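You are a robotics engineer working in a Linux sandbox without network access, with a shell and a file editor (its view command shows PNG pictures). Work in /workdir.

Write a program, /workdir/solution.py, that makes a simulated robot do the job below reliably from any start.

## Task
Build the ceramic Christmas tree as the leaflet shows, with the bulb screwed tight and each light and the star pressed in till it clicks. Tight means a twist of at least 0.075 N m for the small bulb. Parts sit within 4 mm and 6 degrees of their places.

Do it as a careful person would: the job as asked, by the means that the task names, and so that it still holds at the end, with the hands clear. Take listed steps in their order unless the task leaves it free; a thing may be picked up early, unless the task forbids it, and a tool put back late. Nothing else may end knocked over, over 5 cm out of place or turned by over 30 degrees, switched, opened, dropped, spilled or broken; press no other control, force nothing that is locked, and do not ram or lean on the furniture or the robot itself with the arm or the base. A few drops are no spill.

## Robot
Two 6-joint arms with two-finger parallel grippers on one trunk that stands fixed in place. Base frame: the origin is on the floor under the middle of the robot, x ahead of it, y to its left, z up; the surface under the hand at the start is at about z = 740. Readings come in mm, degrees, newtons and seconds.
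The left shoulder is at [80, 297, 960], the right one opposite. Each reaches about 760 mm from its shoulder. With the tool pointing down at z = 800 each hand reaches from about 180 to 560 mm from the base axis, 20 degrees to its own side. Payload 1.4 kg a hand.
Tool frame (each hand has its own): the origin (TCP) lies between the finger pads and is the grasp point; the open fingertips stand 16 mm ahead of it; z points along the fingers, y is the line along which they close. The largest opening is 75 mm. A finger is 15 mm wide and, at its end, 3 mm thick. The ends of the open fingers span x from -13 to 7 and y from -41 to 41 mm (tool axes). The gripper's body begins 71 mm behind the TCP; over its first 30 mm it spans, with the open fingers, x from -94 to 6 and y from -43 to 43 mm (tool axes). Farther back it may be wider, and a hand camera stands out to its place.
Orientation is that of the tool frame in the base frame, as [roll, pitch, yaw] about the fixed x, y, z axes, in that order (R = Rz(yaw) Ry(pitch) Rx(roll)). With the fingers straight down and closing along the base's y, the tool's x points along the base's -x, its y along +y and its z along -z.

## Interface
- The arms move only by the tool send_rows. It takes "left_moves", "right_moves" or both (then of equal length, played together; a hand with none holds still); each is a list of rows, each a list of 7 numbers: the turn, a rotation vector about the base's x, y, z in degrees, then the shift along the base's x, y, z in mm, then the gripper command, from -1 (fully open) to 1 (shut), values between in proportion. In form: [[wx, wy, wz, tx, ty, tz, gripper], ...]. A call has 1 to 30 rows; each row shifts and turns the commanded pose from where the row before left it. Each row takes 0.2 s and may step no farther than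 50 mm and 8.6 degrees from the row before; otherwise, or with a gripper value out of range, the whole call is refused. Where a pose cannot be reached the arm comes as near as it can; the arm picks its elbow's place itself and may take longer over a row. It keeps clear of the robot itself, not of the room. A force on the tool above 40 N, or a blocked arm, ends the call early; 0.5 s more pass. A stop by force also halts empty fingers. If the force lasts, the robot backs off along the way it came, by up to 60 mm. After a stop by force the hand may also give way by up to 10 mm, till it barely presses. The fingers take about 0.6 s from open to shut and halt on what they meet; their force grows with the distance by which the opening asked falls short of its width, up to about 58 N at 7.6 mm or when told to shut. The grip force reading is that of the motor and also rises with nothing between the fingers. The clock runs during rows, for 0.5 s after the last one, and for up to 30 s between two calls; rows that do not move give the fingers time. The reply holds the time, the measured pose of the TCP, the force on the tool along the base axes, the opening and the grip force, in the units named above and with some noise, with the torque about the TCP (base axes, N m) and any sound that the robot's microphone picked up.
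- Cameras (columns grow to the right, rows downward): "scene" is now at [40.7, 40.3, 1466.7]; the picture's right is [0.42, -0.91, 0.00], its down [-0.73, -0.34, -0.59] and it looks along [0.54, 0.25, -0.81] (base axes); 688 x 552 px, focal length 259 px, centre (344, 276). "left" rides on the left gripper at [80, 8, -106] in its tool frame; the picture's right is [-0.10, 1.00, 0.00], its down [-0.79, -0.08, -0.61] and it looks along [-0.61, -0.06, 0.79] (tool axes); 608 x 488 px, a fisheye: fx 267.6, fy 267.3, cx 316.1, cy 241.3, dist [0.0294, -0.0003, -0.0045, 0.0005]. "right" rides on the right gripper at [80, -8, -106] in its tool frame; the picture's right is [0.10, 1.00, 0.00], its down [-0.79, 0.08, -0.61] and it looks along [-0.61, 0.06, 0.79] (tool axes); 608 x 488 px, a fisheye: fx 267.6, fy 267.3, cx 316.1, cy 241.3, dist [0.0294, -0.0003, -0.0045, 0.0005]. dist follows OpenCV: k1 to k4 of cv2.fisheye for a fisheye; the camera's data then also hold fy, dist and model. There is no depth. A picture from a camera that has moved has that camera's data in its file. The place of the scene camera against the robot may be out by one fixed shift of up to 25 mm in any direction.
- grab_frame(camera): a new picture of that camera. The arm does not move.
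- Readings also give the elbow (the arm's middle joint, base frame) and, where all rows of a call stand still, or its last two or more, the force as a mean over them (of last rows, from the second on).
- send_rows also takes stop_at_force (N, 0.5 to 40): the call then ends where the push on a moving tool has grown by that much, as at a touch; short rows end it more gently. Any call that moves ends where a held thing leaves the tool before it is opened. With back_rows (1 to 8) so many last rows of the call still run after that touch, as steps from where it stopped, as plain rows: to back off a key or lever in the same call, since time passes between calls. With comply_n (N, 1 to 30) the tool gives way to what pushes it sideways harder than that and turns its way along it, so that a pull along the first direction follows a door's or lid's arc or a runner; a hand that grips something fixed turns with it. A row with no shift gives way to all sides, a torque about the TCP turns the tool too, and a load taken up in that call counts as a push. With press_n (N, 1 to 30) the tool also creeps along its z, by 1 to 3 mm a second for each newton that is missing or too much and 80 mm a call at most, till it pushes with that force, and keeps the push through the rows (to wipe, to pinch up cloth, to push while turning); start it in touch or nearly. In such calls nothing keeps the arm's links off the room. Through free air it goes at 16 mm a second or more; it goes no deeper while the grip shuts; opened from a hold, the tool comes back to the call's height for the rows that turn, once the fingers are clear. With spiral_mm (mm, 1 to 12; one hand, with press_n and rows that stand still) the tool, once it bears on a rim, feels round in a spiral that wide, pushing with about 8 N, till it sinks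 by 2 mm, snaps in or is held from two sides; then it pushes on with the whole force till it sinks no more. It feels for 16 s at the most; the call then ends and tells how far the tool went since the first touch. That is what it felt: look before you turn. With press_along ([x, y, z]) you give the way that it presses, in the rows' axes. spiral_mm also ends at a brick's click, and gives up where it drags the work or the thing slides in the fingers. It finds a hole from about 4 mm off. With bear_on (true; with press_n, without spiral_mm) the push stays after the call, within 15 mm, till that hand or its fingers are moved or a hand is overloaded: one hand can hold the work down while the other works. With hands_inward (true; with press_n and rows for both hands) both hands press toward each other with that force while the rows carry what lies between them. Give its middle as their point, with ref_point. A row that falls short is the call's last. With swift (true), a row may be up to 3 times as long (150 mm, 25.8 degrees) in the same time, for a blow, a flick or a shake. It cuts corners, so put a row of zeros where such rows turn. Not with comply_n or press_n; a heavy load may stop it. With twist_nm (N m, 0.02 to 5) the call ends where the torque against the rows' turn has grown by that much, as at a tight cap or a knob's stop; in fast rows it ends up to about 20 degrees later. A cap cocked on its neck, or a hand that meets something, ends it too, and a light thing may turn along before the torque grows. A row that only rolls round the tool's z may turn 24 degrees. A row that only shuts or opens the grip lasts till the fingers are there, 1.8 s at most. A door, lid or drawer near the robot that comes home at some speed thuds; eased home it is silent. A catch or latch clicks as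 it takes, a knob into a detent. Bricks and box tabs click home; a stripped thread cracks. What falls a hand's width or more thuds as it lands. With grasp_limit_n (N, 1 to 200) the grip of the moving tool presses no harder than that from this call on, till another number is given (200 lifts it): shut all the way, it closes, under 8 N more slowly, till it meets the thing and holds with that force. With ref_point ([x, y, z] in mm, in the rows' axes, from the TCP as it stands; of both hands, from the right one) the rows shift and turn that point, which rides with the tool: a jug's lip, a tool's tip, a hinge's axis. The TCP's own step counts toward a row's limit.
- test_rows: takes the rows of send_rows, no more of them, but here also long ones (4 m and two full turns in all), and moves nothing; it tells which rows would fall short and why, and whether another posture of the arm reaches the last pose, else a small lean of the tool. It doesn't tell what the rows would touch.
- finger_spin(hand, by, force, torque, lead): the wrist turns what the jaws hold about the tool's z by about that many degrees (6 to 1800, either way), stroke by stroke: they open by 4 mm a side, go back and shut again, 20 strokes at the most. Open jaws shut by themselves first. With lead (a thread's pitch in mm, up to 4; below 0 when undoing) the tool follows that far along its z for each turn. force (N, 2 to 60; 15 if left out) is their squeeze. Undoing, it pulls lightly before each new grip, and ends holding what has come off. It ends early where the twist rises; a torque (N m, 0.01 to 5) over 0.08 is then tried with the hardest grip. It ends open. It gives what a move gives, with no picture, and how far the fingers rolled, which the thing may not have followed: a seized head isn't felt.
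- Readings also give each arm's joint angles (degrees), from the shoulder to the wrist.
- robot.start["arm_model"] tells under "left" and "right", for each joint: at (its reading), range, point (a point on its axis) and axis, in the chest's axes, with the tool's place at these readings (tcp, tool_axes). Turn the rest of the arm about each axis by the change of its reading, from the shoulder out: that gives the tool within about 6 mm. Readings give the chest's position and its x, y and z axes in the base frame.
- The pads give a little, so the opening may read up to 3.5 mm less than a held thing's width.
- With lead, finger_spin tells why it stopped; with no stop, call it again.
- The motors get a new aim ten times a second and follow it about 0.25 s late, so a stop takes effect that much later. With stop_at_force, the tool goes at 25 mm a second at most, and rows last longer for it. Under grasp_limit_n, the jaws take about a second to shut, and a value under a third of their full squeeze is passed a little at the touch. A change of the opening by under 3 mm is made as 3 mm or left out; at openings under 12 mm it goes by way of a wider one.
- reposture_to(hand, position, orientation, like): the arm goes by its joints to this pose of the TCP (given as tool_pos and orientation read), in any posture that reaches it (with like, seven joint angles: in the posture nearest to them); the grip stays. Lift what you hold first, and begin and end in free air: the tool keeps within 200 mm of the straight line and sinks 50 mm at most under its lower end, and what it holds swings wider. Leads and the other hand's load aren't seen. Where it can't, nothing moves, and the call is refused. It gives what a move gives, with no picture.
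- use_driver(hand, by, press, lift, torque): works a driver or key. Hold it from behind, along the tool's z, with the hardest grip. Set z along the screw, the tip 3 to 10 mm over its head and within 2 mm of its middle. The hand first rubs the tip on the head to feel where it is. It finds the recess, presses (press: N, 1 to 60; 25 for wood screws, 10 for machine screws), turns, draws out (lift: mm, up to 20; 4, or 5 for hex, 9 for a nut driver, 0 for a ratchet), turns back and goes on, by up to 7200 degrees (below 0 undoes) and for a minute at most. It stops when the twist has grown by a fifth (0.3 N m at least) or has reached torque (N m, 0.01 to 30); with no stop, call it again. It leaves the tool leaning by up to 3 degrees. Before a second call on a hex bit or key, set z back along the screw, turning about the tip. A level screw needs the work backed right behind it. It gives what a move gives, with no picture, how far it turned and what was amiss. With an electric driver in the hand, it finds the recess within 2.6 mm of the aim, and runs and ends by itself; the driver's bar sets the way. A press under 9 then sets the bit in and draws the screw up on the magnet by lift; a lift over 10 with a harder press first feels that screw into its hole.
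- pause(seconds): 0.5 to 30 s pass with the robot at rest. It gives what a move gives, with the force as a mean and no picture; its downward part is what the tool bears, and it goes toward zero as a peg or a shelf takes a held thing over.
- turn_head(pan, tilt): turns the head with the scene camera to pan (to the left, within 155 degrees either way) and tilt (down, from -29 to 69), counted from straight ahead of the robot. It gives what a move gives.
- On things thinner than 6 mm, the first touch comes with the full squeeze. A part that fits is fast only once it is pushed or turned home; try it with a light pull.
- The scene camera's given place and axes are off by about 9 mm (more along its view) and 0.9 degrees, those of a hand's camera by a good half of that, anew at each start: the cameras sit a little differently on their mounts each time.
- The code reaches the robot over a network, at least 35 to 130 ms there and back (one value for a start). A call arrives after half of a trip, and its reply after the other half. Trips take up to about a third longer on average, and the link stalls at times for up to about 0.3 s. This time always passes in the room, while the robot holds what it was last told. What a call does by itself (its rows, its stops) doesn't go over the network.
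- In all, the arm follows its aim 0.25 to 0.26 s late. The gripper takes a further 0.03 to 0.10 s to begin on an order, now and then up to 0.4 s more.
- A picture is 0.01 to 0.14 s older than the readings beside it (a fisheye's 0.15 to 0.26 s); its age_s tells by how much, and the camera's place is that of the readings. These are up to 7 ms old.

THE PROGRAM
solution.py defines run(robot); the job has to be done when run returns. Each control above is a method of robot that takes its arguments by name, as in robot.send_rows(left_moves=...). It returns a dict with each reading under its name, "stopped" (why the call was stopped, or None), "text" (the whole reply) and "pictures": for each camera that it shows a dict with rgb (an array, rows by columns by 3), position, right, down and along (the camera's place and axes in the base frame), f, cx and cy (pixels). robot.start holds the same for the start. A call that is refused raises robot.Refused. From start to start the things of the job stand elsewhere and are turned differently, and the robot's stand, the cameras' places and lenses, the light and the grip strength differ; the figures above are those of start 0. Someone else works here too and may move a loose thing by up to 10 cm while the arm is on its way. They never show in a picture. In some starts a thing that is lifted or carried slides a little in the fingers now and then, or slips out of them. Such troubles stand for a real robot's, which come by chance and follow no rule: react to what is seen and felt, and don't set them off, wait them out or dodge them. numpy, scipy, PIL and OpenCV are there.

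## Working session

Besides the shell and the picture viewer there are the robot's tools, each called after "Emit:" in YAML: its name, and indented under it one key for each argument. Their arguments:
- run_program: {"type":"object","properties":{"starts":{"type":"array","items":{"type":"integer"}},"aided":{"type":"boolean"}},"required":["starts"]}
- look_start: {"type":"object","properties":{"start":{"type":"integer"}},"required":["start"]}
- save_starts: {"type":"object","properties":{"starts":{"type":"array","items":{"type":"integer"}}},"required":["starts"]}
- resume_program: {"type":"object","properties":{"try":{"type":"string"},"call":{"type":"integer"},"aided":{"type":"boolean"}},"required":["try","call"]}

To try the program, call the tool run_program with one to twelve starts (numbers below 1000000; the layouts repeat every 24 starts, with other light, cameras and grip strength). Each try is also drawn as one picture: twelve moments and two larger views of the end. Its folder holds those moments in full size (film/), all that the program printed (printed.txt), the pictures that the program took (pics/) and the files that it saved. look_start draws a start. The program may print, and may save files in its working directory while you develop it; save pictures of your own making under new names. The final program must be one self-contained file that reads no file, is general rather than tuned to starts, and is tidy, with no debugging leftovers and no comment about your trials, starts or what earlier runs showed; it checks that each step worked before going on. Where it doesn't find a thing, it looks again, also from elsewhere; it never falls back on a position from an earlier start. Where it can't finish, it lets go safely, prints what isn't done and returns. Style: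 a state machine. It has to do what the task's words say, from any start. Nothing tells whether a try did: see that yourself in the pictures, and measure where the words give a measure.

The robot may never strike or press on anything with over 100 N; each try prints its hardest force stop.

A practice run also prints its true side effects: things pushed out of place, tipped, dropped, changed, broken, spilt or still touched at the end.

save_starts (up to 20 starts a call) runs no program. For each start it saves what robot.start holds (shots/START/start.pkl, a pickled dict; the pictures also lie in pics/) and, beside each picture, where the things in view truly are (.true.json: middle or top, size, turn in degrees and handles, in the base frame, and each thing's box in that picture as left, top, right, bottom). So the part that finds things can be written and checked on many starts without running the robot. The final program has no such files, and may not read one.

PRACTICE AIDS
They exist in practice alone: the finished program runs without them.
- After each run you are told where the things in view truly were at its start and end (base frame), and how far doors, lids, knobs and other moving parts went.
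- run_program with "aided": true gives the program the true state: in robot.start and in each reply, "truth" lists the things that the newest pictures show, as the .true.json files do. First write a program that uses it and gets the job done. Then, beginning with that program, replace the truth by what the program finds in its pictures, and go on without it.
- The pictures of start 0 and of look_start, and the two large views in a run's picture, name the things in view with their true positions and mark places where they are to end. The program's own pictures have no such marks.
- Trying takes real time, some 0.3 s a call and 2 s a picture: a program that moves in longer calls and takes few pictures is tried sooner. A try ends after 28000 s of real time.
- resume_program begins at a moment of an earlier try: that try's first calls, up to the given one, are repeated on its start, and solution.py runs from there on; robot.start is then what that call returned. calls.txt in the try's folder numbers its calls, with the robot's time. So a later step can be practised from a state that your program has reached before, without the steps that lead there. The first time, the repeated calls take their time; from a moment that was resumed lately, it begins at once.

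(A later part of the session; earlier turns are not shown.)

```bash
cd /workdir/dev/src; cat 30_rig.py 40_calibrate.py
```

```text
# ---------------------------------------------------------------- motion

class Trouble(Exception):
    """A step went wrong in a way that a new attempt may mend."""


class Moved(Trouble):
    """A thing was seen to lie otherwise than was planned for."""


class Rig:
    """Both arms and their cameras, driven in true coordinates and clear of what the scene holds."""

    def __init__(self, robot, scene):
        self.robot, self.scene, self.clicked = robot, scene, False
        self.left, self.right = Arm("left", robot.start), Arm("right", robot.start)
        self.arms = (self.left, self.right)

    def other(self, arm):
        return self.right if arm is self.left else self.left

    def call(self, control, **arguments):
        """Use one of the robot's controls and take in the reply."""
        try:
            reply = getattr(self.robot, control)(**arguments)
        except self.robot.Refused as refusal:
            raise Trouble(f"{control} was refused: {refusal}")
        if "left_tool_pos" in reply:
            for arm in self.arms:
                arm.read(reply)
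        self.clicked |= any("heard" in line and ("snap" in line or "click" in line)
                            for line in reply["text"].splitlines())
        return reply

    def look(self, arm):
        return View(self.call("grab_frame", camera=arm.name)["pictures"][arm.name], arm)

    def play(self, arm, aims, still=2, **options):
        """Lead the arm's aim through joint angles, one row each."""
        poses = [arm.forward(q) for q in [arm.aim, *aims]]
        rows = [[*map(float, turn_of(b[1] @ a[1].T)), *map(float, b[0] - a[0]), arm.grip]
                for a, b in zip(poses, poses[1:] + poses[-1:] * still)]
        for first in range(0, len(rows), 30):
            stopped = self.call("send_rows", **{arm.name + "_moves": rows[first:first + 30]}, **options)["stopped"]
            if stopped:
                arm.aim, arm.push = arm.q.copy(), None
                raise Trouble(f"the {arm.name} arm was stopped: {stopped}")
        arm.aim = np.array([arm.aim, *aims][-1])

    @staticmethod
    def steps(arm, a, b, speed, ease=1.0):
        """Joint angles from a to b, in steps of at most speed mm that shrink toward the end with an ease over 1."""
        count = 1
        while True:
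            path = [b + (a - b) * (1 - k / count) ** ease for k in range(count + 1)]
            poses = [arm.forward(q) for q in path]
            worst = max(max(np.linalg.norm(u[0] - v[0]) / speed,
                            np.linalg.norm(turn_of(u[1] @ v[1].T)) / min(8.0, speed / 3))
                        for u, v in zip(poses, poses[1:]))
            if worst <= 1:
                return path[1:]
            count = max(count + 1, int(count * worst))

    def lead(self, arm, angles, sides, speed, still=2, ease=1.0):
        """Bring the motors through the given angles, aiming past each by its lag to that side and for the load."""
        aims = [arm.aim]
        for k, (q, side) in enumerate(zip(angles, sides)):
            goal = q + np.where(side > 0, arm.lag[1], arm.lag[-1]) * np.abs(side)
            goal += arm.torques(q, arm.weight * UP) / STIFFNESS
            aims += self.steps(arm, aims[-1], goal, speed, ease if k == len(angles) - 1 else 1.0)
        self.play(arm, aims[1:], still)

    def follow(self, arm, angles, speed, still=2, ease=1.0):
        sides = [np.clip((b - a) / DEAD_BAND, -1, 1) for a, b in zip([arm.q, *angles], angles)]
        self.lead(arm, angles, sides, speed, still, ease)

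    @staticmethod
    def track(arm, poses, q):
        """Motor angles along true poses that follow each other closely."""
        angles = []
        for position, rotation in poses:
            q = arm.solve(position, rotation, q)
            if q is None:
                raise Trouble(f"a pose lies out of the {arm.name} arm's reach")
            angles.append(q)
        return angles

    def shift(self, arm, by, speed=12.0):
        """Move the tool along a straight line."""
        position, rotation = arm.pose()
        shares = np.linspace(0, 1, 2 + int(np.linalg.norm(by) / 15))[1:]
        self.follow(arm, self.track(arm, [(position + k * np.array(by), rotation) for k in shares], arm.q), speed, 1)

    def descend(self, arm, position, rotation, drop, speed=8.0, free=True):
        """Come straight down on a pose. Each joint arrives from the same side every time, which makes it exact.

        Where the tool ends in free air, what it falls short by is learnt as the joints' lag.
        """
        heights = np.linspace(drop, 0, 2 + int(drop / 15))
        angles = self.track(arm, [(position + h * UP, rotation) for h in heights], arm.q)
        side = np.where(angles[-1] - angles[-2] < -0.5 * DEAD_BAND, -1, 1)
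        angles = [angles[0] - 1.5 * side * DEAD_BAND, *angles]
        self.lead(arm, angles, [-side] + [side] * len(heights), speed, 3)
        if free:
            for way, lag in arm.lag.items():
                lag += np.where(side == way, np.clip(angles[-1] - arm.q, -1, 1), 0)

    def sink(self, arm, depth, speed=3.0):
        """Go on straight down after a descent, with the lag as it is."""
        position, rotation = arm.pose(arm.q)
        high, low = self.track(arm, [(position, rotation), (position - depth * UP, rotation)], arm.q)
        self.play(arm, self.steps(arm, arm.aim, arm.aim + low - high, speed))

    def press(self, arm, force, point, rotation, speed=10.0):
        """Bear down on a point of the tool with a force, and right the tool toward a rotation meanwhile."""
        at, facing, points, axes = arm.chain(arm.q)
        wanted, given = arm.torques(arm.q, -force * UP, point), (arm.aim - arm.q) * STIFFNESS
        error = turn_of(rotation @ arm.pose(arm.q - YIELD * given)[1].T)
        jac = np.vstack([np.radians(np.cross(axes, at + facing @ point - points).T), axes.T])
        righting = np.linalg.solve(jac.T @ jac + 1e-3 * np.eye(6), jac.T @ np.r_[0, 0, 0, 0.8 * error])
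        goal = arm.q + wanted / STIFFNESS + YIELD * (wanted - given) + np.clip(righting, -4, 4)
        arm.push = force, point, rotation
        self.play(arm, self.steps(arm, arm.aim, goal, speed), 1)

    def ease(self, arm):
        """Take a push off, little by little."""
        while arm.push and arm.push[0] > 0:
            self.press(arm, max(arm.push[0] - 8, 0), *arm.push[1:])
        arm.push = None

    def jaws(self, arm, gap, force=200.0):
        """Open or shut the fingers to a gap, pressing no harder than force. Returns the gap reached."""
        arm.grip = float(np.clip(1 - gap / 37.5, -1, 1))
        self.play(arm, [], 4, grasp_limit_n=force)
        return arm.gap

    def route(self, arm, goal, obstacles):
        """Joint angles by way of which the arm comes clear to a goal, or None."""
        nodes = [arm.q, goal]
        for q in nodes[:2]:
            position, rotation = arm.pose(q)
            inward = unit(np.r_[(arm.foot - position)[:2], 0])
            nodes += [arm.solve(position + up * UP + back * inward, rotation, q)
                      for up, back in ((50, 0), (40, 60), (130, 20), (110, 130), (230, 90))]
            nodes.append(np.r_[q[0], self.rest(arm)[1:]])
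        nodes = [q for q in nodes if q is not None]
        bodies = [arm.body(q) for q in nodes]
        rooms = [obstacles.room(body) for body in bodies[:2]]

        def length(a, b):
            return np.linalg.norm((a - b)[:, :3], axis=1).max()

        def clear(i, j):
            for share in np.linspace(1, 0, 2 + int(length(bodies[i], bodies[j]) / 15), endpoint=False):
                body = arm.body(nodes[i] + share * (nodes[j] - nodes[i]))
                needed = min(25, *[room - 3 + 0.1 * length(body, end) for room, end in zip(rooms, bodies)])
                if obstacles.room(body) < needed:
                    return False
            return True

        queue, reached = [(0.0, 0.0, [0])], set()
        while queue:
            _, cost, path = heapq.heappop(queue)
            if path[-1] in reached or (len(path) > 1 and not clear(*path[-2:])):
                continue
            if path[-1] == 1:
                return [nodes[k] for k in path[1:]]
            reached.add(path[-1])
            for k in set(range(len(nodes))) - reached:
                further = cost + 20 + length(bodies[path[-1]], bodies[k])
                heapq.heappush(queue, (further + length(bodies[k], bodies[1]), further, path + [k]))
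        return None

    @staticmethod
    def rest(arm):
        """Motor angles at which the arm is out of the other's way."""
        yaw = 35 * arm.side
        return arm.solve(np.r_[arm.foot[:2], 1010] + 250 * heading(yaw), attitude(yaw, 15))

    def park(self, arm):
        self.go(arm, self.rest(arm), insist=False)

    def reset(self, arm):
        """Park, and give the arm its aim outright: a stop leaves it unknown where exactly the aim lies."""
        self.park(arm)
        position, rotation = arm.forward(arm.aim)
        self.call("reposture_to", hand=arm.name, position=position.tolist(),
                  orientation=Rotation.from_matrix(rotation).as_euler("xyz", degrees=True).tolist(),
                  like=np.insert(arm.aim, 2, 0).tolist())

    def make_way(self, arm, angles):
        """Park the other arm if it stands where this one is to be."""
        other = self.other(arm)
        if min(between(arm.body(q), other.body(other.q)) for q in angles) < 30:
            self.park(other)

    def go(self, arm, goal, insist=True):
        """Travel to the given motor angles. To insist is to park the other arm where that is needed."""
        other = self.other(arm)
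        obstacles = self.scene.obstacles(arm.held, other.held if insist else None)
        if insist:
            self.make_way(arm, [goal])
        path = self.route(arm, goal, obstacles.plus(other.body(other.q)))
        if path is None and insist:
            self.park(other)
            path = self.route(arm, goal, obstacles.plus(other.body(other.q)))
        if path is None:
            raise Trouble(f"the {arm.name} arm finds no clear way")
        self.follow(arm, path, 30.0 if arm.weight else 45.0, 3, ease=1.6)

    def hover(self, arm, pose, rise, insist=True):
        """Travel to a place straight above a pose."""
        self.go(arm, self.track(arm, [(pose[0] + rise * UP, pose[1])], arm.home)[0], insist)

    def vantages(self, arm, target, distances, yaws=either_way(25, 50, 80), pitches=(15, 30, 0, 45)):
        """Motor angles at which the camera has a free view of a target below the fingers."""
        obstacles = self.scene.obstacles(arm.held)
        screens = Obstacles(obstacles.things, [])
        for distance, yaw, pitch in itertools.product(distances, yaws, pitches):
            rotation = attitude(bearing(target - arm.foot) + yaw, pitch)
            camera = target - distance * unit(rotation @ [-0.22, 0, 1])
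            q = arm.solve(camera - rotation @ arm.mount()[0], rotation, spare=4)
            if q is not None and obstacles.room(arm.body(q)) > 25:
                if screens.room(balls(((*camera, 0), (*(target + 70 * unit(camera - target)), 0), 15))) > 0:
                    yield q

    def view(self, arm, target, distances, **choice):
        """A picture of a target, or None where no vantage is free."""
        for q in self.vantages(arm, np.asarray(target, float), distances, **choice):
            self.go(arm, q)
            return self.look(arm)
        return None


# ---------------------------------------------------------------- calibration

FINGERTIPS = np.array([[5.5, -39.0, 16.0], [5.5, 39.0, 16.0]])


def wooden(rgb):
    red, green, blue = np.moveaxis(rgb, -1, 0)
    return (red > 1.4 * blue) & (red < 3.6 * blue) & (red > 1.08 * green) & (red < 1.7 * green)


def rough_board(view):
    """Middle of the largest stretch of wood on the table, or None."""
    rgb, points = view.plan(np.array([500.0, -20.0, BOARD_TOP]), 340, 4)
    _, labels, stats, _ = cv2.connectedComponentsWithStats(wooden(rgb).astype(np.uint8))
    areas = stats[1:, cv2.CC_STAT_AREA] * 16
    return points[labels == 1 + areas.argmax()].mean(0) if areas.max(initial=0) > 12000 else None


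def dark_holes(view, middle, reach):
    """Middles of the small dark holes in wood, level with the board's top."""
    rgb, points = view.plan(np.r_[middle[:2], BOARD_TOP], reach, 1.0)
    ring = np.array([cv2.filter2D(rgb, -1, disc(8.0, 1.0, 5.0, k)) for k in range(6)]) + 1
    red = ring[..., 0]
    wood = wooden(ring).all(0) & (red.min(0) > 0.72 * red.max(0))
    score = 1 - cv2.filter2D(rgb[..., 0], -1, disc(2.8, 1.0)) / red.mean(0)
    return peaks(np.where(cv2.dilate(wood.astype(np.uint8), np.ones((3, 3))) > 0, score, 0), points, 0.22, 11)


def match_board(holes):
    """Which of the board's holes these are: their places, their numbers and the board. Or None."""
    best, flat = None, holes[:, :2] @ [1, 1j]
    grid = BOARD_HOLES[:, :2] @ [1, 1j]
    for a in flat:
        for b in flat:
            scale = (b - a) / (grid[2] - grid[0])
            if not 0.82 < abs(scale) < 1.2 or abs(np.angle(scale, deg=True)) > 60:
                continue
            for origin in grid[[0, 1, 6, 7, 11]]:
                local = (flat - a) / scale + origin
                for limit in (11, 7, 3):
                    distance = np.abs(local[:, None] - grid)
                    number, near = distance.argmin(1), distance.min(1) < limit
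                    if near.sum() < 10:
                        break
                    terms = np.c_[flat.real, flat.imag, np.ones(len(flat))]
                    local = terms @ np.linalg.lstsq(terms[near], grid[number[near]], rcond=None)[0]
                else:
                    if best is None or near.sum() > best[0].sum():
                        best = near, number
    if best is None:
        return None
    near, number = best
    seen, known = flat[near], grid[number[near]]
    angle = np.angle(np.sum((seen - seen.mean()) * np.conj(known - known.mean())))
    origin = seen.mean() - known.mean() * np.exp(1j * angle)
    return holes[near], number[near], np.array([origin.real, origin.imag, np.degrees(angle)])


def fingertips(views):
    """Pixels of the two open fingers' ends: what stays dark in all the views. Or None."""
    top, left = 160, 200
    bright = np.sort([view.rgb.max(2)[top:300, left:440] for view in views], 0)[-2]
    bright = cv2.resize(bright, None, fx=4, fy=4, interpolation=cv2.INTER_CUBIC)
    dark = bright < (np.percentile(bright, 5) + np.median(bright)) / 2
    _, labels, stats, _ = cv2.connectedComponentsWithStats(dark.astype(np.uint8))
    tips = []
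    for label in 1 + np.argsort(-stats[1:, cv2.CC_STAT_AREA])[:2]:
        rows, columns = np.nonzero(labels[:stats[label, cv2.CC_STAT_TOP] + 8] == label)
        tips.append([(columns.mean() - 1.5) / 4 + left, (rows.mean() - 1.5) / 4 + top])
    tips = np.array(sorted(tips))
    return tips if len(tips) == 2 and 115 < tips[1, 0] - tips[0, 0] < 175 else None


def viewpoints(arm, target, count):
    """Motor angles, as unlike each other as may be, from which the camera sees the target."""
    random, found = np.random.default_rng(0), []
    for _ in range(250):
        yaw = bearing(target - arm.foot) + random.uniform(-85, 85)
        rotation = attitude(yaw, random.uniform(-15, 50), random.uniform(-25, 25))
        camera = target - unit(rotation @ [-0.22, 0, 1]) * random.uniform(200, 300)
        position = camera - rotation @ arm.mount()[0]
        if min(position[2], camera[2]) > 885 and position[0] < 540:
            q = arm.solve(position, rotation, spare=3)
            if q is not None and q[3] > -50:
                found.append(q)
    chosen = found[:1]
    while len(chosen) < min(count, len(found)):
        chosen.append(max(found, key=lambda q: min(np.linalg.norm((q - c) * [2, 1, 1, 1, 1, 0.5]) for c in chosen)))
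    return sorted(chosen, key=lambda q: q[0])


class Calibration:
    """Fits the arms, their cameras and the board to all the holes, lights and fingertips that pictures show."""

    def __init__(self, arms, views, middle):
        self.arms, self.board, self.marks, self.sightings, self.tips = arms, None, np.zeros((0, 3)), [], []
        for view in views:
            match = match_board(dark_holes(view, middle[view.arm], 190))
            if match is not None:
                self.sightings.append((view, view.project(match[0]), match[1]))
                self.board = match[2]
        if any(sum(view.arm is arm for view, _, _ in self.sightings) < 3 for arm in arms):
            raise Trouble("the board's holes are not seen well enough")
        self.adjust(views)
        self.use_holes(views, 4)
        for arm in arms:
            own = [view for view in views if view.arm is arm]
            self.tips += [(own[0], pixels) for pixels in [fingertips(own)] if pixels is not None]
        if self.use_holes(views, 4) > 1.5 or len(self.sightings) < 0.6 * len(views):
            raise Trouble("the pictures of the board disagree")

    def use_holes(self, views, within, more=()):
        """Fit anew to the holes that lie near their expected places. Returns the mean error in pixels."""
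        self.sightings = list(more)
        for view in views:
            holes = dark_holes(view, on_board(self.board, BOARD_MIDDLE), 135)
            distance = cdist(holes, on_board(self.board, BOARD_HOLES))
            near = distance.min(1) < within
            if near.sum() > 4:
                self.sightings.append((view, view.project(holes[near]), distance.argmin(1)[near]))
        return self.adjust(views)

    def use_lights(self, views, groups):
        """Fit anew with the lights that several pictures show, which carries the fit over the whole table."""
        groups = [[light for light in group if light.part > 0.9 and abs(wrap(light.yaw - group[0].yaw)) < 30]
                  for group in groups if group[0].lying]
        groups = [group for group in groups if len(group) > 2]
        self.marks = np.array([group[0].middle for group in groups]).reshape(-1, 3)
        more = []
        for view in views:
            seen = {len(BOARD_HOLES) + k: light.middle
                    for k, group in enumerate(groups) for light in group if light.view is view}
            more += [(view, view.project(list(seen.values())), list(seen))] if seen else []
        self.use_holes(views, 13, more)

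    def adjust(self, views):
        def residual(x):
            calibrations = dict(zip(self.arms, x[:34].reshape(2, 17)))
            points = np.vstack([on_board(x[34:37], BOARD_HOLES), np.c_[x[37:].reshape(-1, 2), self.marks[:, 2]]])
            parts = [c / SPREAD for c in calibrations.values()]
            for view, pixels, numbers in self.sightings:
                view.place(calibrations[view.arm])
                parts.append((view.project(points[numbers]) - pixels).ravel())
            for view, pixels in self.tips:
                view.place(calibrations[view.arm])
                parts.append(2 * (view.project(view.tool_at + FINGERTIPS @ view.tool_axes.T) - pixels).ravel())
            return np.concatenate(parts)

        x = np.concatenate([*[arm.calibration for arm in self.arms], self.board, self.marks[:, :2].ravel()])
        step = np.r_[SPREAD / 100, SPREAD / 100, np.full(len(x) - 34, 0.05)]
        for tolerance in (100, 20, 5, 2, 1.5, 1.5):
            r = residual(x)
            jac = np.array([residual(x + e) - r for e in np.diag(step)]).T
            weight = np.r_[np.ones(34), 1 / (1 + (r[34:] / tolerance) ** 2)]
            x = x - step * np.linalg.solve((jac.T * weight) @ jac, (jac.T * weight) @ r)
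        self.board = x[34:37]
        for arm, calibration in zip(self.arms, x[:34].reshape(2, 17)):
            arm.calibration = calibration
        errors = residual(x)[34:]
        for view in views:
            view.place()
        return np.abs(errors).mean()
```

```bash
cd /workdir/dev/src; cat 50_find.py 55_plan.py
```

```text
# ---------------------------------------------------------------- finding things

LEAST_TINT = {"red": 0.4, "yellow": 0.2, "blue": 0.24, "gold": 0.25, "green": 0.1}


def coloured(rgb, colour):
    """Which pixels are of a colour."""
    red, green, blue = np.moveaxis(rgb, -1, 0)
    top = rgb.max(-1) + 15
    if colour == "cream":
        return (top > 110) & (red - blue < 0.2 * top) & ((red - blue > 0.045 * top) | (blue > 240))
    if colour == "gold":
        return (tint(rgb, "gold") > 0.15 * top) & (tint(rgb, "yellow") > 0.07 * top) & (red > green)
    return (tint(rgb, colour) > LEAST_TINT[colour] * top) & ((red > green) | (colour != "yellow"))


def patches(view, colour):
    """The pixels of each patch of a colour."""
    mask = coloured(cv2.GaussianBlur(view.rgb, (0, 0), 0.8), colour).astype(np.uint8)
    mask = cv2.morphologyEx(mask, cv2.MORPH_CLOSE, np.ones((3, 3), np.uint8))
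    count, labels, stats, _ = cv2.connectedComponentsWithStats(mask)
    return [np.argwhere(labels == k)[:, ::-1].astype(float) for k in range(1, count)
            if 12 < stats[k, cv2.CC_STAT_AREA] < 6000]


def on_table(place):
    return 170 < place[0] < 830 and -440 < place[1] < 950


def refine(view, piece, reach, swing):
    """The piece moved along what it rests on, by up to reach, and turned by up to swing, onto its edges."""
    points, normals = outline(view, piece.shape, piece.foot, piece.axes)
    moves = [[reach, 0, 0], [0, reach, 0]] + [np.cross(np.radians(swing) * UP, points - piece.middle)] * (swing > 0)
    shares, score, part = fit_edges(view, piece.colour, points, normals, np.broadcast_arrays(points, *moves)[1:])
    spin = turn(UP * swing * shares[-1])
    middle = piece.middle + np.r_[reach * shares[:2], 0]
    fitted = copy.copy(piece)
    fitted.foot, fitted.axes = middle + spin @ (piece.foot - piece.middle), spin @ piece.axes
    fitted.view, fitted.score, fitted.part = view, score, part
    fitted.quality = part ** 4 / np.linalg.norm(middle - view.at)
    return fitted


def best_fit(view, guesses, reach, swing):
    """The best of the guesses, each laid onto the edges, or None if none has edges nearly all round."""
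    fits = [refine(view, guess, reach, swing * (guess.lying or guess.kind == "star")) for guess in guesses]
    best = max(fits, key=lambda fit: fit.score)
    return refine(view, best, 1.5, 5 * (best.lying or best.kind == "star")) if best.part > 0.6 else None


def covered(view, piece):
    """How many pixels the piece would cover."""
    return cv2.contourArea(cv2.convexHull(view.project(piece.foot + piece.shape[-1] @ piece.axes.T).astype(np.float32)))


def lights_in(view, scene, colours=COLOURS):
    """The loose lights in a picture: lying on the table or the board, or standing in the board."""
    others = [tier.foot + tier.axes @ tier.mouths()[k] + 10 * UP for tier in scene.tiers for k in tier.filled]
    others += [piece.middle for piece in scene.loose("star") + scene.fitted]
    others = view.project(np.array(others).reshape(-1, 3))
    holes, found = on_board(scene.board, BOARD_HOLES), []
    for colour in colours:
        for pixels in patches(view, colour):
            level = level_at(scene.board, view.on_level(pixels.mean(0), BOARD_TOP + 6))
            points = view.on_level(pixels, level + 6)
            middle = points.mean(0)
            if not on_table(middle) or np.linalg.norm(middle - view.at) > 520 or np.any(cdist(others, pixels) < 1.5):
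                continue
            yaw = bearing(np.linalg.eigh(np.cov(points[:, :2].T))[1][:, 1])
            guesses = [Piece.laid(colour, middle - 2 * heading(way), way, level) for way in (yaw, yaw + 180)]
            waist = view.on_level(pixels.mean(0), BOARD_TOP + 11)
            guesses += [Piece.stood(colour, hole) for hole in holes if apart(hole, waist) < 9]
            if 0.45 < len(pixels) / covered(view, guesses[0]) < 2.4:
                found.append(best_fit(view, guesses, 4, 20))
    return [light for light in found if light is not None and light.part > 0.7]


def bulbs_in(view, scene):
    """What may be the bulb in a picture: a brass cap with cream glass beside it."""
    found = []
    for pixels in patches(view, "gold"):
        level = level_at(scene.board, view.on_level(pixels.mean(0), BOARD_TOP + 12))
        points = view.on_level(pixels, level + 12)
        cap = points.mean(0)
        if not on_table(cap) or np.linalg.norm(cap - view.at) > 520 or not 3 < np.ptp(points, axis=0).max() < 24:
            continue
        yaws = np.arange(0, 360, 10)
        lanes = [[cap + s * heading(yaw) + side * heading(yaw + 90) for s in range(14, 38, 4)
                  for side in (-19, -4, 0, 4, 19)] for yaw in yaws]
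        cream = coloured(view.sample(np.array(lanes)).reshape(len(yaws), -1, 5, 3).mean(1), "cream")
        score = cream[:, 1:4].sum(1) - cream[:, [0, 4]].sum(1)
        if score.max() >= 2:
            yaw = bearing(sum(heading(yaw) for yaw in yaws[score == score.max()]))
            found.append(best_fit(view, [Piece.laid("bulb", cap + 20 * heading(yaw), yaw, level)], 6, 20))
    return [bulb for bulb in found if bulb is not None and bulb.part > 0.75]


def stars_in(view, scene):
    """The star in a picture, where it stands in the board."""
    hole = on_board(scene.board, STAR_HOLE)
    if np.linalg.norm(hole - view.at) > 450:
        return []
    star = best_fit(view, [Piece.stood("star", hole, yaw) for yaw in range(0, 180, 30)], 4, 20)
    return [star] if star else []


def gather(sightings):
    """Sightings of the same piece as one group, the best of each first."""
    groups = []
    for piece in sorted(sightings, key=lambda piece: -piece.quality):
        for group in groups:
            if apart(piece.middle, group[0].middle) < (24 if piece.kind == group[0].kind else 10):
                group += [piece] * (piece.kind == group[0].kind)
                break
        else:
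            groups.append([piece])
    return groups


def solid(views, colour, level):
    """Map of how deep each place on a level lies inside things of a colour, by all pictures, and those places."""
    votes, step = 0, 4
    for view in views:
        rgb, points = view.plan(np.array([500.0, 300.0, level]), 660, step)
        mask = cv2.morphologyEx(coloured(cv2.blur(rgb, (2, 2)), colour).astype(np.uint8), cv2.MORPH_CLOSE,
                                cv2.getStructuringElement(cv2.MORPH_ELLIPSE, (7, 7))) > 0
        near = np.linalg.norm(points - view.at, axis=2) < 650
        votes = votes + near * np.where(mask, 1.0, -1.5 * (rgb.min(2) > 95))
    x, y = points[..., 0], points[..., 1]
    inside = (votes > 0) & (x > 230) & (x < 900) & (y > -350) & (y < 900)
    return step * cv2.distanceTransform(inside.astype(np.uint8), cv2.DIST_L2, 5), points


def discs(views, colour, level, leaflet=None):
    """Middles and radii of the round things of a colour that cross a level, largest first."""
    depth, points = solid(views, colour, level)
    if leaflet is not None:
        depth[np.all(np.abs(points - leaflet[0])[..., :2] < leaflet[2] + [10, 0], axis=2)] = 0
    found = []
    while depth.max() > 20:
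        radius = depth.max()
        peak = points[np.unravel_index(depth.argmax(), depth.shape)]
        distance = np.linalg.norm(points - peak, axis=2)
        found.append((points[(distance < 15) & (depth > radius - 4)].mean(0), radius))
        depth[distance < 1.3 * radius + 25] = 0
    return found


def find_leaflet(views):
    """The box that the leaflet stands in, or None."""
    depth, points = solid(views, "cream", TABLE)
    _, labels, stats, middles = cv2.connectedComponentsWithStats((depth > 12).astype(np.uint8))
    for label in 1 + np.argsort(-stats[1:, cv2.CC_STAT_AREA]):
        sheet = points[labels == label]
        front = sheet[sheet[:, 0] < sheet[:, 0].min() + 30]
        if 220 < np.ptp(front[:, 1]) < 450 and front[0, 0] > 480:
            low, high = front[:, 1].min() - 20, front[:, 1].max() + 20
            top = np.array([sheet[:, 0].min() + 134, (low + high) / 2, 1030])
            return top, 0.0, np.array([150, (high - low) / 2])
    return None


def open_sockets(view, middle, reach):
    """Middles of the empty white sockets whose mouths lie about level with middle."""
    step = 0.6
    rgb, points = view.plan(middle, reach, step)
    white = rgb.min(2)
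    ring = np.array([cv2.filter2D(white, -1, disc(6.2, step, 4.2, k)) for k in range(6)])
    hole = cv2.filter2D(white, -1, disc(2.6, step))
    rough = (ring.min(0) - hole) / (ring.max(0) + 20)
    fine = (cv2.filter2D(white, -1, disc(6.0, step, 3.4)) - hole) / (ring.max(0) + 20)
    likely = (rough > 0.1) & (ring.min(0) > 90) & (ring.min(0) > 0.7 * ring.max(0))
    likely = cv2.dilate(likely.astype(np.uint8), np.ones((3, 3), np.uint8))
    return peaks(np.where(likely > 0, fine, 0).astype(np.float32), points, 0.12, 9)


def fit_tier(view, tier, reach):
    """Place a tier by its sockets and the lights in them, within reach of where it was. Returns how many were seen."""
    level = tier.foot[2] + MOUTH
    marks = list(open_sockets(view, tier.foot + MOUTH * UP, tier.ring + reach + 10))
    if tier.filled:
        for pixels in patches(view, tier.colour):
            guess = Piece.stood(tier.colour, view.on_level(pixels.mean(0), level + 12) - 11 * UP)
            if abs(apart(guess.foot, tier.foot) - tier.ring) < reach + 5 and len(pixels) > 0.6 * covered(view, guess):
                light = refine(view, guess, 4, 0)
                marks += [np.r_[light.foot[:2], level]] * int(light.part > 0.7)
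    marks, period, best = np.array(marks).reshape(-1, 3), 360 / tier.count, None
    for a, b in itertools.permutations(marks, 2):
        if 0.9 * tier.ring < apart(a, b) < 1.6 * tier.ring:
            middle = (a + b) / 2 + cross(UP, b - a) / 2 / np.tan(np.radians(period / 2))
            yaw = tier.yaw + wrap(bearing(a - middle) - tier.yaw, period)
            radius = apart(a, middle)
            distance = cdist(marks, [middle + radius * heading(yaw + period * k) for k in range(tier.count)])
            near = distance.min(1) < 5
            merit = near.sum() - apart(middle, tier.foot) / 100 - abs(radius - tier.ring) / 10
            if abs(radius / tier.ring - 1) < 0.1 and apart(middle, tier.foot) < reach and (not best or merit > best[0]):
                best = merit, middle, yaw, view.project(marks[near]), distance.argmin(1)[near]
    if best is None:
        return 0
    _, middle, yaw, pixels, numbers = best

    def residual(x):
        mouths = tier.mouths()[numbers] @ turn([0, 0, x[3]]).T + x[:3]
        return np.r_[(view.project(mouths) - pixels).ravel() / 0.5, (x[2] - tier.level) / 2.5]

    x, _ = least_squares(residual, [*middle[:2], tier.foot[2], yaw], np.full(4, 0.05))
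    tier.foot, tier.axes = x[:3], turn([0, 0, x[3]])
    return len(numbers)


def fit_base(view, base, reach):
    """Place the base by the inner rim of its collar. Returns whether that was seen."""
    top = base.foot + base.height * UP
    points, normals = outline(view, lathe([(0, 20.3)]), top)
    shares, _, part = fit_edges(view, "dark", points, normals, [[reach, 0, 0], [0, reach, 0]])
    if part > 0.6:
        base.foot = base.foot + np.r_[reach * shares, 0]
    return part > 0.6


def pieces_in(view, scene, kind):
    if kind in COLOURS:
        return lights_in(view, scene, [kind])
    return bulbs_in(view, scene) if kind == "bulb" else stars_in(view, scene)


def find_again(view, scene, thing):
    """Place a thing anew by a close picture, also where it has been moved meanwhile. Returns whether it was seen."""
    if thing is scene.base:
        return fit_base(view, thing, 10) and fit_base(view, thing, 2)
    if isinstance(thing, Tier):
        return (fit_tier(view, thing, 20) or fit_tier(view, thing, 115)) and fit_tier(view, thing, 6) > 0
    others = [piece for piece in scene.loose(thing.kind) if piece is not thing]
    seen = [piece for piece in pieces_in(view, scene, thing.kind) if apart(piece.middle, thing.middle) < 130
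            and all(apart(piece.middle, other.middle) > 20 for other in others)]
    if seen:
        nearest = min(seen, key=lambda piece: apart(piece.middle, thing.middle))
        thing.foot, thing.axes, thing.shape = nearest.foot, nearest.axes, nearest.shape
    return bool(seen)


def take_stock(scene, views):
    """Fill the scene with what a set of pictures shows."""
    def nearest_views(thing):
        return sorted(views, key=lambda view: np.linalg.norm(view.at - thing.foot))[:4]

    scene.leaflet, base = scene.leaflet or find_leaflet(views), scene.base
    stacked = [tier for tier in scene.tiers if tier.stacked]
    if stacked:
        if any(find_again(view, scene, stacked[-1]) for view in nearest_views(stacked[-1])):
            for thing in [base, *stacked, *scene.fitted]:
                thing.foot[:2] = stacked[-1].foot[:2]
    else:
        for middle, radius in discs(views, "cream", 758, scene.leaflet):
            base.foot = np.r_[middle[:2], TABLE]
            if 50 < radius < 85 and any(fit_base(view, base, 14) for view in nearest_views(base)):
                break
        else:
            base.foot = None
    green = discs(views, "green", 762, scene.leaflet)
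    for tier in scene.tiers[len(stacked):]:
        for middle, radius in sorted(green, key=lambda disc: abs(disc[1] - 0.78 * tier.ring)):
            tier.foot = np.r_[middle[:2], TABLE]
            if (not stacked or apart(middle, base.foot) > 110) and abs(radius - 0.78 * tier.ring) < 14:
                if any(fit_tier(view, tier, 30) > 1 for view in nearest_views(tier)):
                    break
        else:
            tier.foot = None
    scene.pieces = []
    for kind in {"star", "bulb"} - {piece.kind for piece in scene.fitted}:
        groups = gather([piece for view in views for piece in pieces_in(view, scene, kind)])
        scene.pieces += [max(groups, key=len)[0]] if groups else []
    rounds = [thing for thing in [base, *scene.tiers] if thing.foot is not None]
    for group in gather([light for view in views for light in lights_in(view, scene)]):
        light = next((light for light in group if not light.lying and light.part > 0.9), group[0])
        free = all(apart(light.middle, tier.foot) > 0.8 * tier.ring for tier in rounds) and all(
            min(apart(light.foot, star.foot), apart(light.middle, star.foot)) > 20 for star in scene.loose("star"))
        if free and (len(group) > 1 or light.part > 0.85):
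            scene.pieces.append(light)
    if scene.extent is None:
        corners = on_board(scene.board, BOARD_MIDDLE + [(*(BOARD_HALF * [i, j]), 0) for i in (-1, 1) for j in (-1, 1)])
        seen = np.vstack([corners, *[thing.foot for thing in rounds + scene.pieces]])
        scene.extent = cv2.convexHull(seen[:, :2].astype(np.float32))


# ---------------------------------------------------------------- planning

Grasp = collections.namedtuple("Grasp", "arm yaw pitch gap slide", defaults=[0.0])
# Pitches of the right hand as it sets a piece in upright. The higher tiers leave less room beside the left hand.
SETTING_PITCHES = {"bulb": (55, 65), "red": (55, 65, 50), "yellow": (55, 65, 50), "blue": (65,), "star": (55,)}
HOLDING_PITCH = 25
RISE = 45.0


def fits(arm, pose, gap, obstacles, rise=RISE, spare=3.0):
    """Whether an arm can come straight down on a pose, with room to spare."""
    position, rotation = pose
    if np.linalg.norm(position - rotation @ [44, 0, 240] - arm.foot) > 600:
        return False
    hand = arm.hand(position + 4 * UP, rotation, gap)
    hand[2 * len(FINGER):, 3] += 2 * spare
    if obstacles.room(hand) < spare:
        return False
    low = arm.solve(position, rotation, spare=4)
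    high = None if low is None else arm.solve(position + rise * UP, rotation, low, spare=4)
    return high is not None and min(obstacles.room(arm.body(high, gap)), obstacles.room(arm.body(low)[-6:])) > 8


def workable(thing, grasps, obstacles, spare=3.0):
    return (grasp for grasp in grasps
            if fits(grasp.arm, thing.grasp(grasp.yaw, grasp.pitch, grasp.slide), grasp.gap, obstacles, spare=spare))


def holding(thing, grasp):
    """A grasp with its heading counted from that of the piece as it would lie: the fingers pull it square."""
    if isinstance(thing, Piece) and not thing.lying:
        return grasp._replace(yaw=0, pitch=grasp.pitch - 90)
    return grasp._replace(yaw=90 * round((grasp.yaw - thing.yaw) / 90))


def laying(laid, hold):
    """Pose of the tool that lays a piece down."""
    position, rotation = laid.grasp(laid.yaw + hold.yaw, max(hold.pitch, -35), hold.slide)
    return position + (1.0 + 0.3 * max(-35 - hold.pitch, 0)) * UP, rotation


class Planner:
    """Chooses grasps and places."""

    def __init__(self, scene, left, right):
        self.scene, self.left, self.right = scene, left, right

    def for_setting(self, piece, obstacles):
        """A grasp with which the right hand can set the piece in, or None."""
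        pitches, gap = SETTING_PITCHES[piece.kind], 2 * piece.radius + 17
        if piece.lying:
            ways = [(piece.yaw, pitch - 90) for pitch in pitches if pitch >= 55]
        elif piece.kind == "star":
            ways = [(piece.yaw + way + skew, pitches[0]) for skew in either_way(15, 30) for way in (0, 180)]
            gap = 40
        else:
            ways = [(bearing(piece.foot - self.right.foot) + side, pitch)
                    for pitch in pitches for side in either_way(25, 50, 75)]
        return next(workable(piece, [Grasp(self.right, *way, gap) for way in ways], obstacles), None)

    def for_moving(self, piece, obstacles, easy=False):
        """Grasps with which the piece can be lifted and laid down, the better first."""
        arms = sorted((self.left, self.right), key=lambda arm: apart(arm.foot, piece.foot))
        width, pitches = 2 * piece.radius, (10, 25, -10, 35, 45, -25, -35)

        def lengthwise(gap, skews=(0,), slides=(0,), pitches=pitches):
            return [Grasp(arm, piece.yaw + way + skew, pitch, gap + 0.2 * abs(skew), slide) for skew in skews
                    for slide in slides for pitch in pitches for arm in arms for way in (0, 180)]

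        if not piece.lying:
            yield from workable(piece, [Grasp(arm, bearing(piece.foot - arm.foot) + side, pitch, 28) for arm in arms
                                        for pitch in (50, 45) for side in either_way(25, 50, 75)], obstacles)
            return
        yield from workable(piece, lengthwise(width + 17) + lengthwise(width + 10, either_way(15)), obstacles)
        if not easy:
            endwise = lengthwise(piece.length - 2, (90,), pitches=(*pitches, 50))
            askew = lengthwise(width + 10, either_way(15, 30), either_way(7), (*pitches, 50))
            by_peg = lengthwise(13, either_way(15), (-14,)) * (piece.kind in COLOURS)
            for spare in (3.0, 1.0):
                yield from workable(piece, endwise + askew + by_peg, obstacles, spare)

    def resting_places(self, piece, obstacles):
        """The piece laid in free places, so that the right hand can take it from there for setting."""
        for place in self.scene.places():
            if obstacles.room(np.array([[*place[:2], place[2] + 48, 0]])) > 44:
                for yaw in bearing(place - self.right.foot) + np.array([-90, 90, -70, 70, -105, 105]):
                    laid = Piece.laid(piece.kind, place, yaw, place[2])
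                    room = between(placed(laid.bulk(), laid.foot, laid.axes), obstacles.balls)
                    if room > 24 and self.for_setting(laid, obstacles):
                        yield laid

    def detour(self, piece, later=()):
        """A grasp, and a place from which the piece can be set in even once the later things stand. Or None."""
        obstacles = self.scene.obstacles(piece)
        places = self.resting_places(piece, obstacles.plus(things=later))
        for grasp in itertools.islice(self.for_moving(piece, obstacles), 8):
            places, fresh = itertools.tee(places)
            for laid in fresh:
                if fits(grasp.arm, laying(laid, holding(piece, grasp)), grasp.gap, obstacles):
                    return grasp, laid
        return None

    def for_carrying(self, tier, foot, yaw):
        """A grasp on a tier or the base, and a heading near yaw at which it can be set on a place. Or None."""
        arm, goal = self.left, copy.copy(tier)
        goal.foot, obstacles = foot, self.scene.obstacles(tier)
        grasps = [Grasp(arm, bearing(tier.foot - arm.foot) + side, pitch, 75)
                  for pitch in (20, 30, 10, 40, 50, 55, 60, 65, 70, 75) for side in either_way(20, 45)]
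        for grasp in workable(tier, grasps, obstacles):
            for side in either_way(20, 40, 60):
                if fits(arm, goal.grasp(yaw + side, grasp.pitch), 60, obstacles, 75):
                    return grasp, yaw + side
        return None

    def station(self, place, obstacles):
        """Bearing from a tree at this place on which the right hand can set in all lights and the star, or None."""
        for station in bearing(self.right.foot - place) + np.array(either_way(10, 20, 30)):
            poses = [(self.left, np.r_[place[:2], 820], attitude(bearing(place - self.left.foot)))]
            for tier in self.scene.tiers:
                ghost, mouth = tier.at(place), np.r_[place[:2], tier.seat + MOUTH] + tier.ring * heading(station)
                poses += [(self.left, *ghost.grasp(station + 90 + turn_by, HOLDING_PITCH))
                          for turn_by in (0, 360 / tier.count)]
                poses += [(self.right, *Piece.stood(tier.colour, mouth).grasp(station + 180, pitch))
                          for pitch in SETTING_PITCHES[tier.colour][:2]]
            star = Piece.stood("star", ghost.foot + ghost.height * UP)
            poses.append((self.right, *star.grasp(station + 180, SETTING_PITCHES["star"][0])))
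            if all(fits(arm, pose, 60, obstacles, 32) for arm, *pose in poses):
                return station
        return None

    def site(self):
        """The nearest place for the base at which both arms can do all their work, and its station. Or None."""
        scene, base = self.scene, self.scene.base
        fixed = scene.obstacles(base, *[piece for piece in scene.pieces if piece.kind != "star"], *scene.fitted)

        def cost(place):
            return apart(place, base.foot) + 40 * len(self.in_the_way(place))

        grid = [base.foot + [x, y, 0] for x in range(-192, 100, 12) for y in range(-192, 157, 12)]
        for place in sorted(grid, key=cost):
            moved = apart(place, base.foot) > 1
            rim = np.array([[*place[:2], 790, 0]]) + [[*(85 * heading(a)), 0] for a in range(0, 360, 15)]
            near, far = apart(place, self.left.foot), apart(place, self.right.foot)
            if 320 + 10 * moved < near < 470 - 15 * moved and far < 660 - 15 * moved:
                if not moved or (fixed.room(rim - [0, 0, 28, 0]) > 15 and fixed.room(rim) > 25):
                    station = self.station(place, fixed)
                    if station is not None:
                        return place, station
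        return None

    def in_the_way(self, place):
        """The pieces that the base would come near on its way to a place."""
        start = self.scene.base.foot
        way = np.linspace(start, place, 8)[:, :2]
        return [piece for piece in self.scene.pieces if apart(place, start) > 1
                and cdist(way, placed(piece.bulk(), piece.foot, piece.axes)[:, :2]).min() < 90]
```

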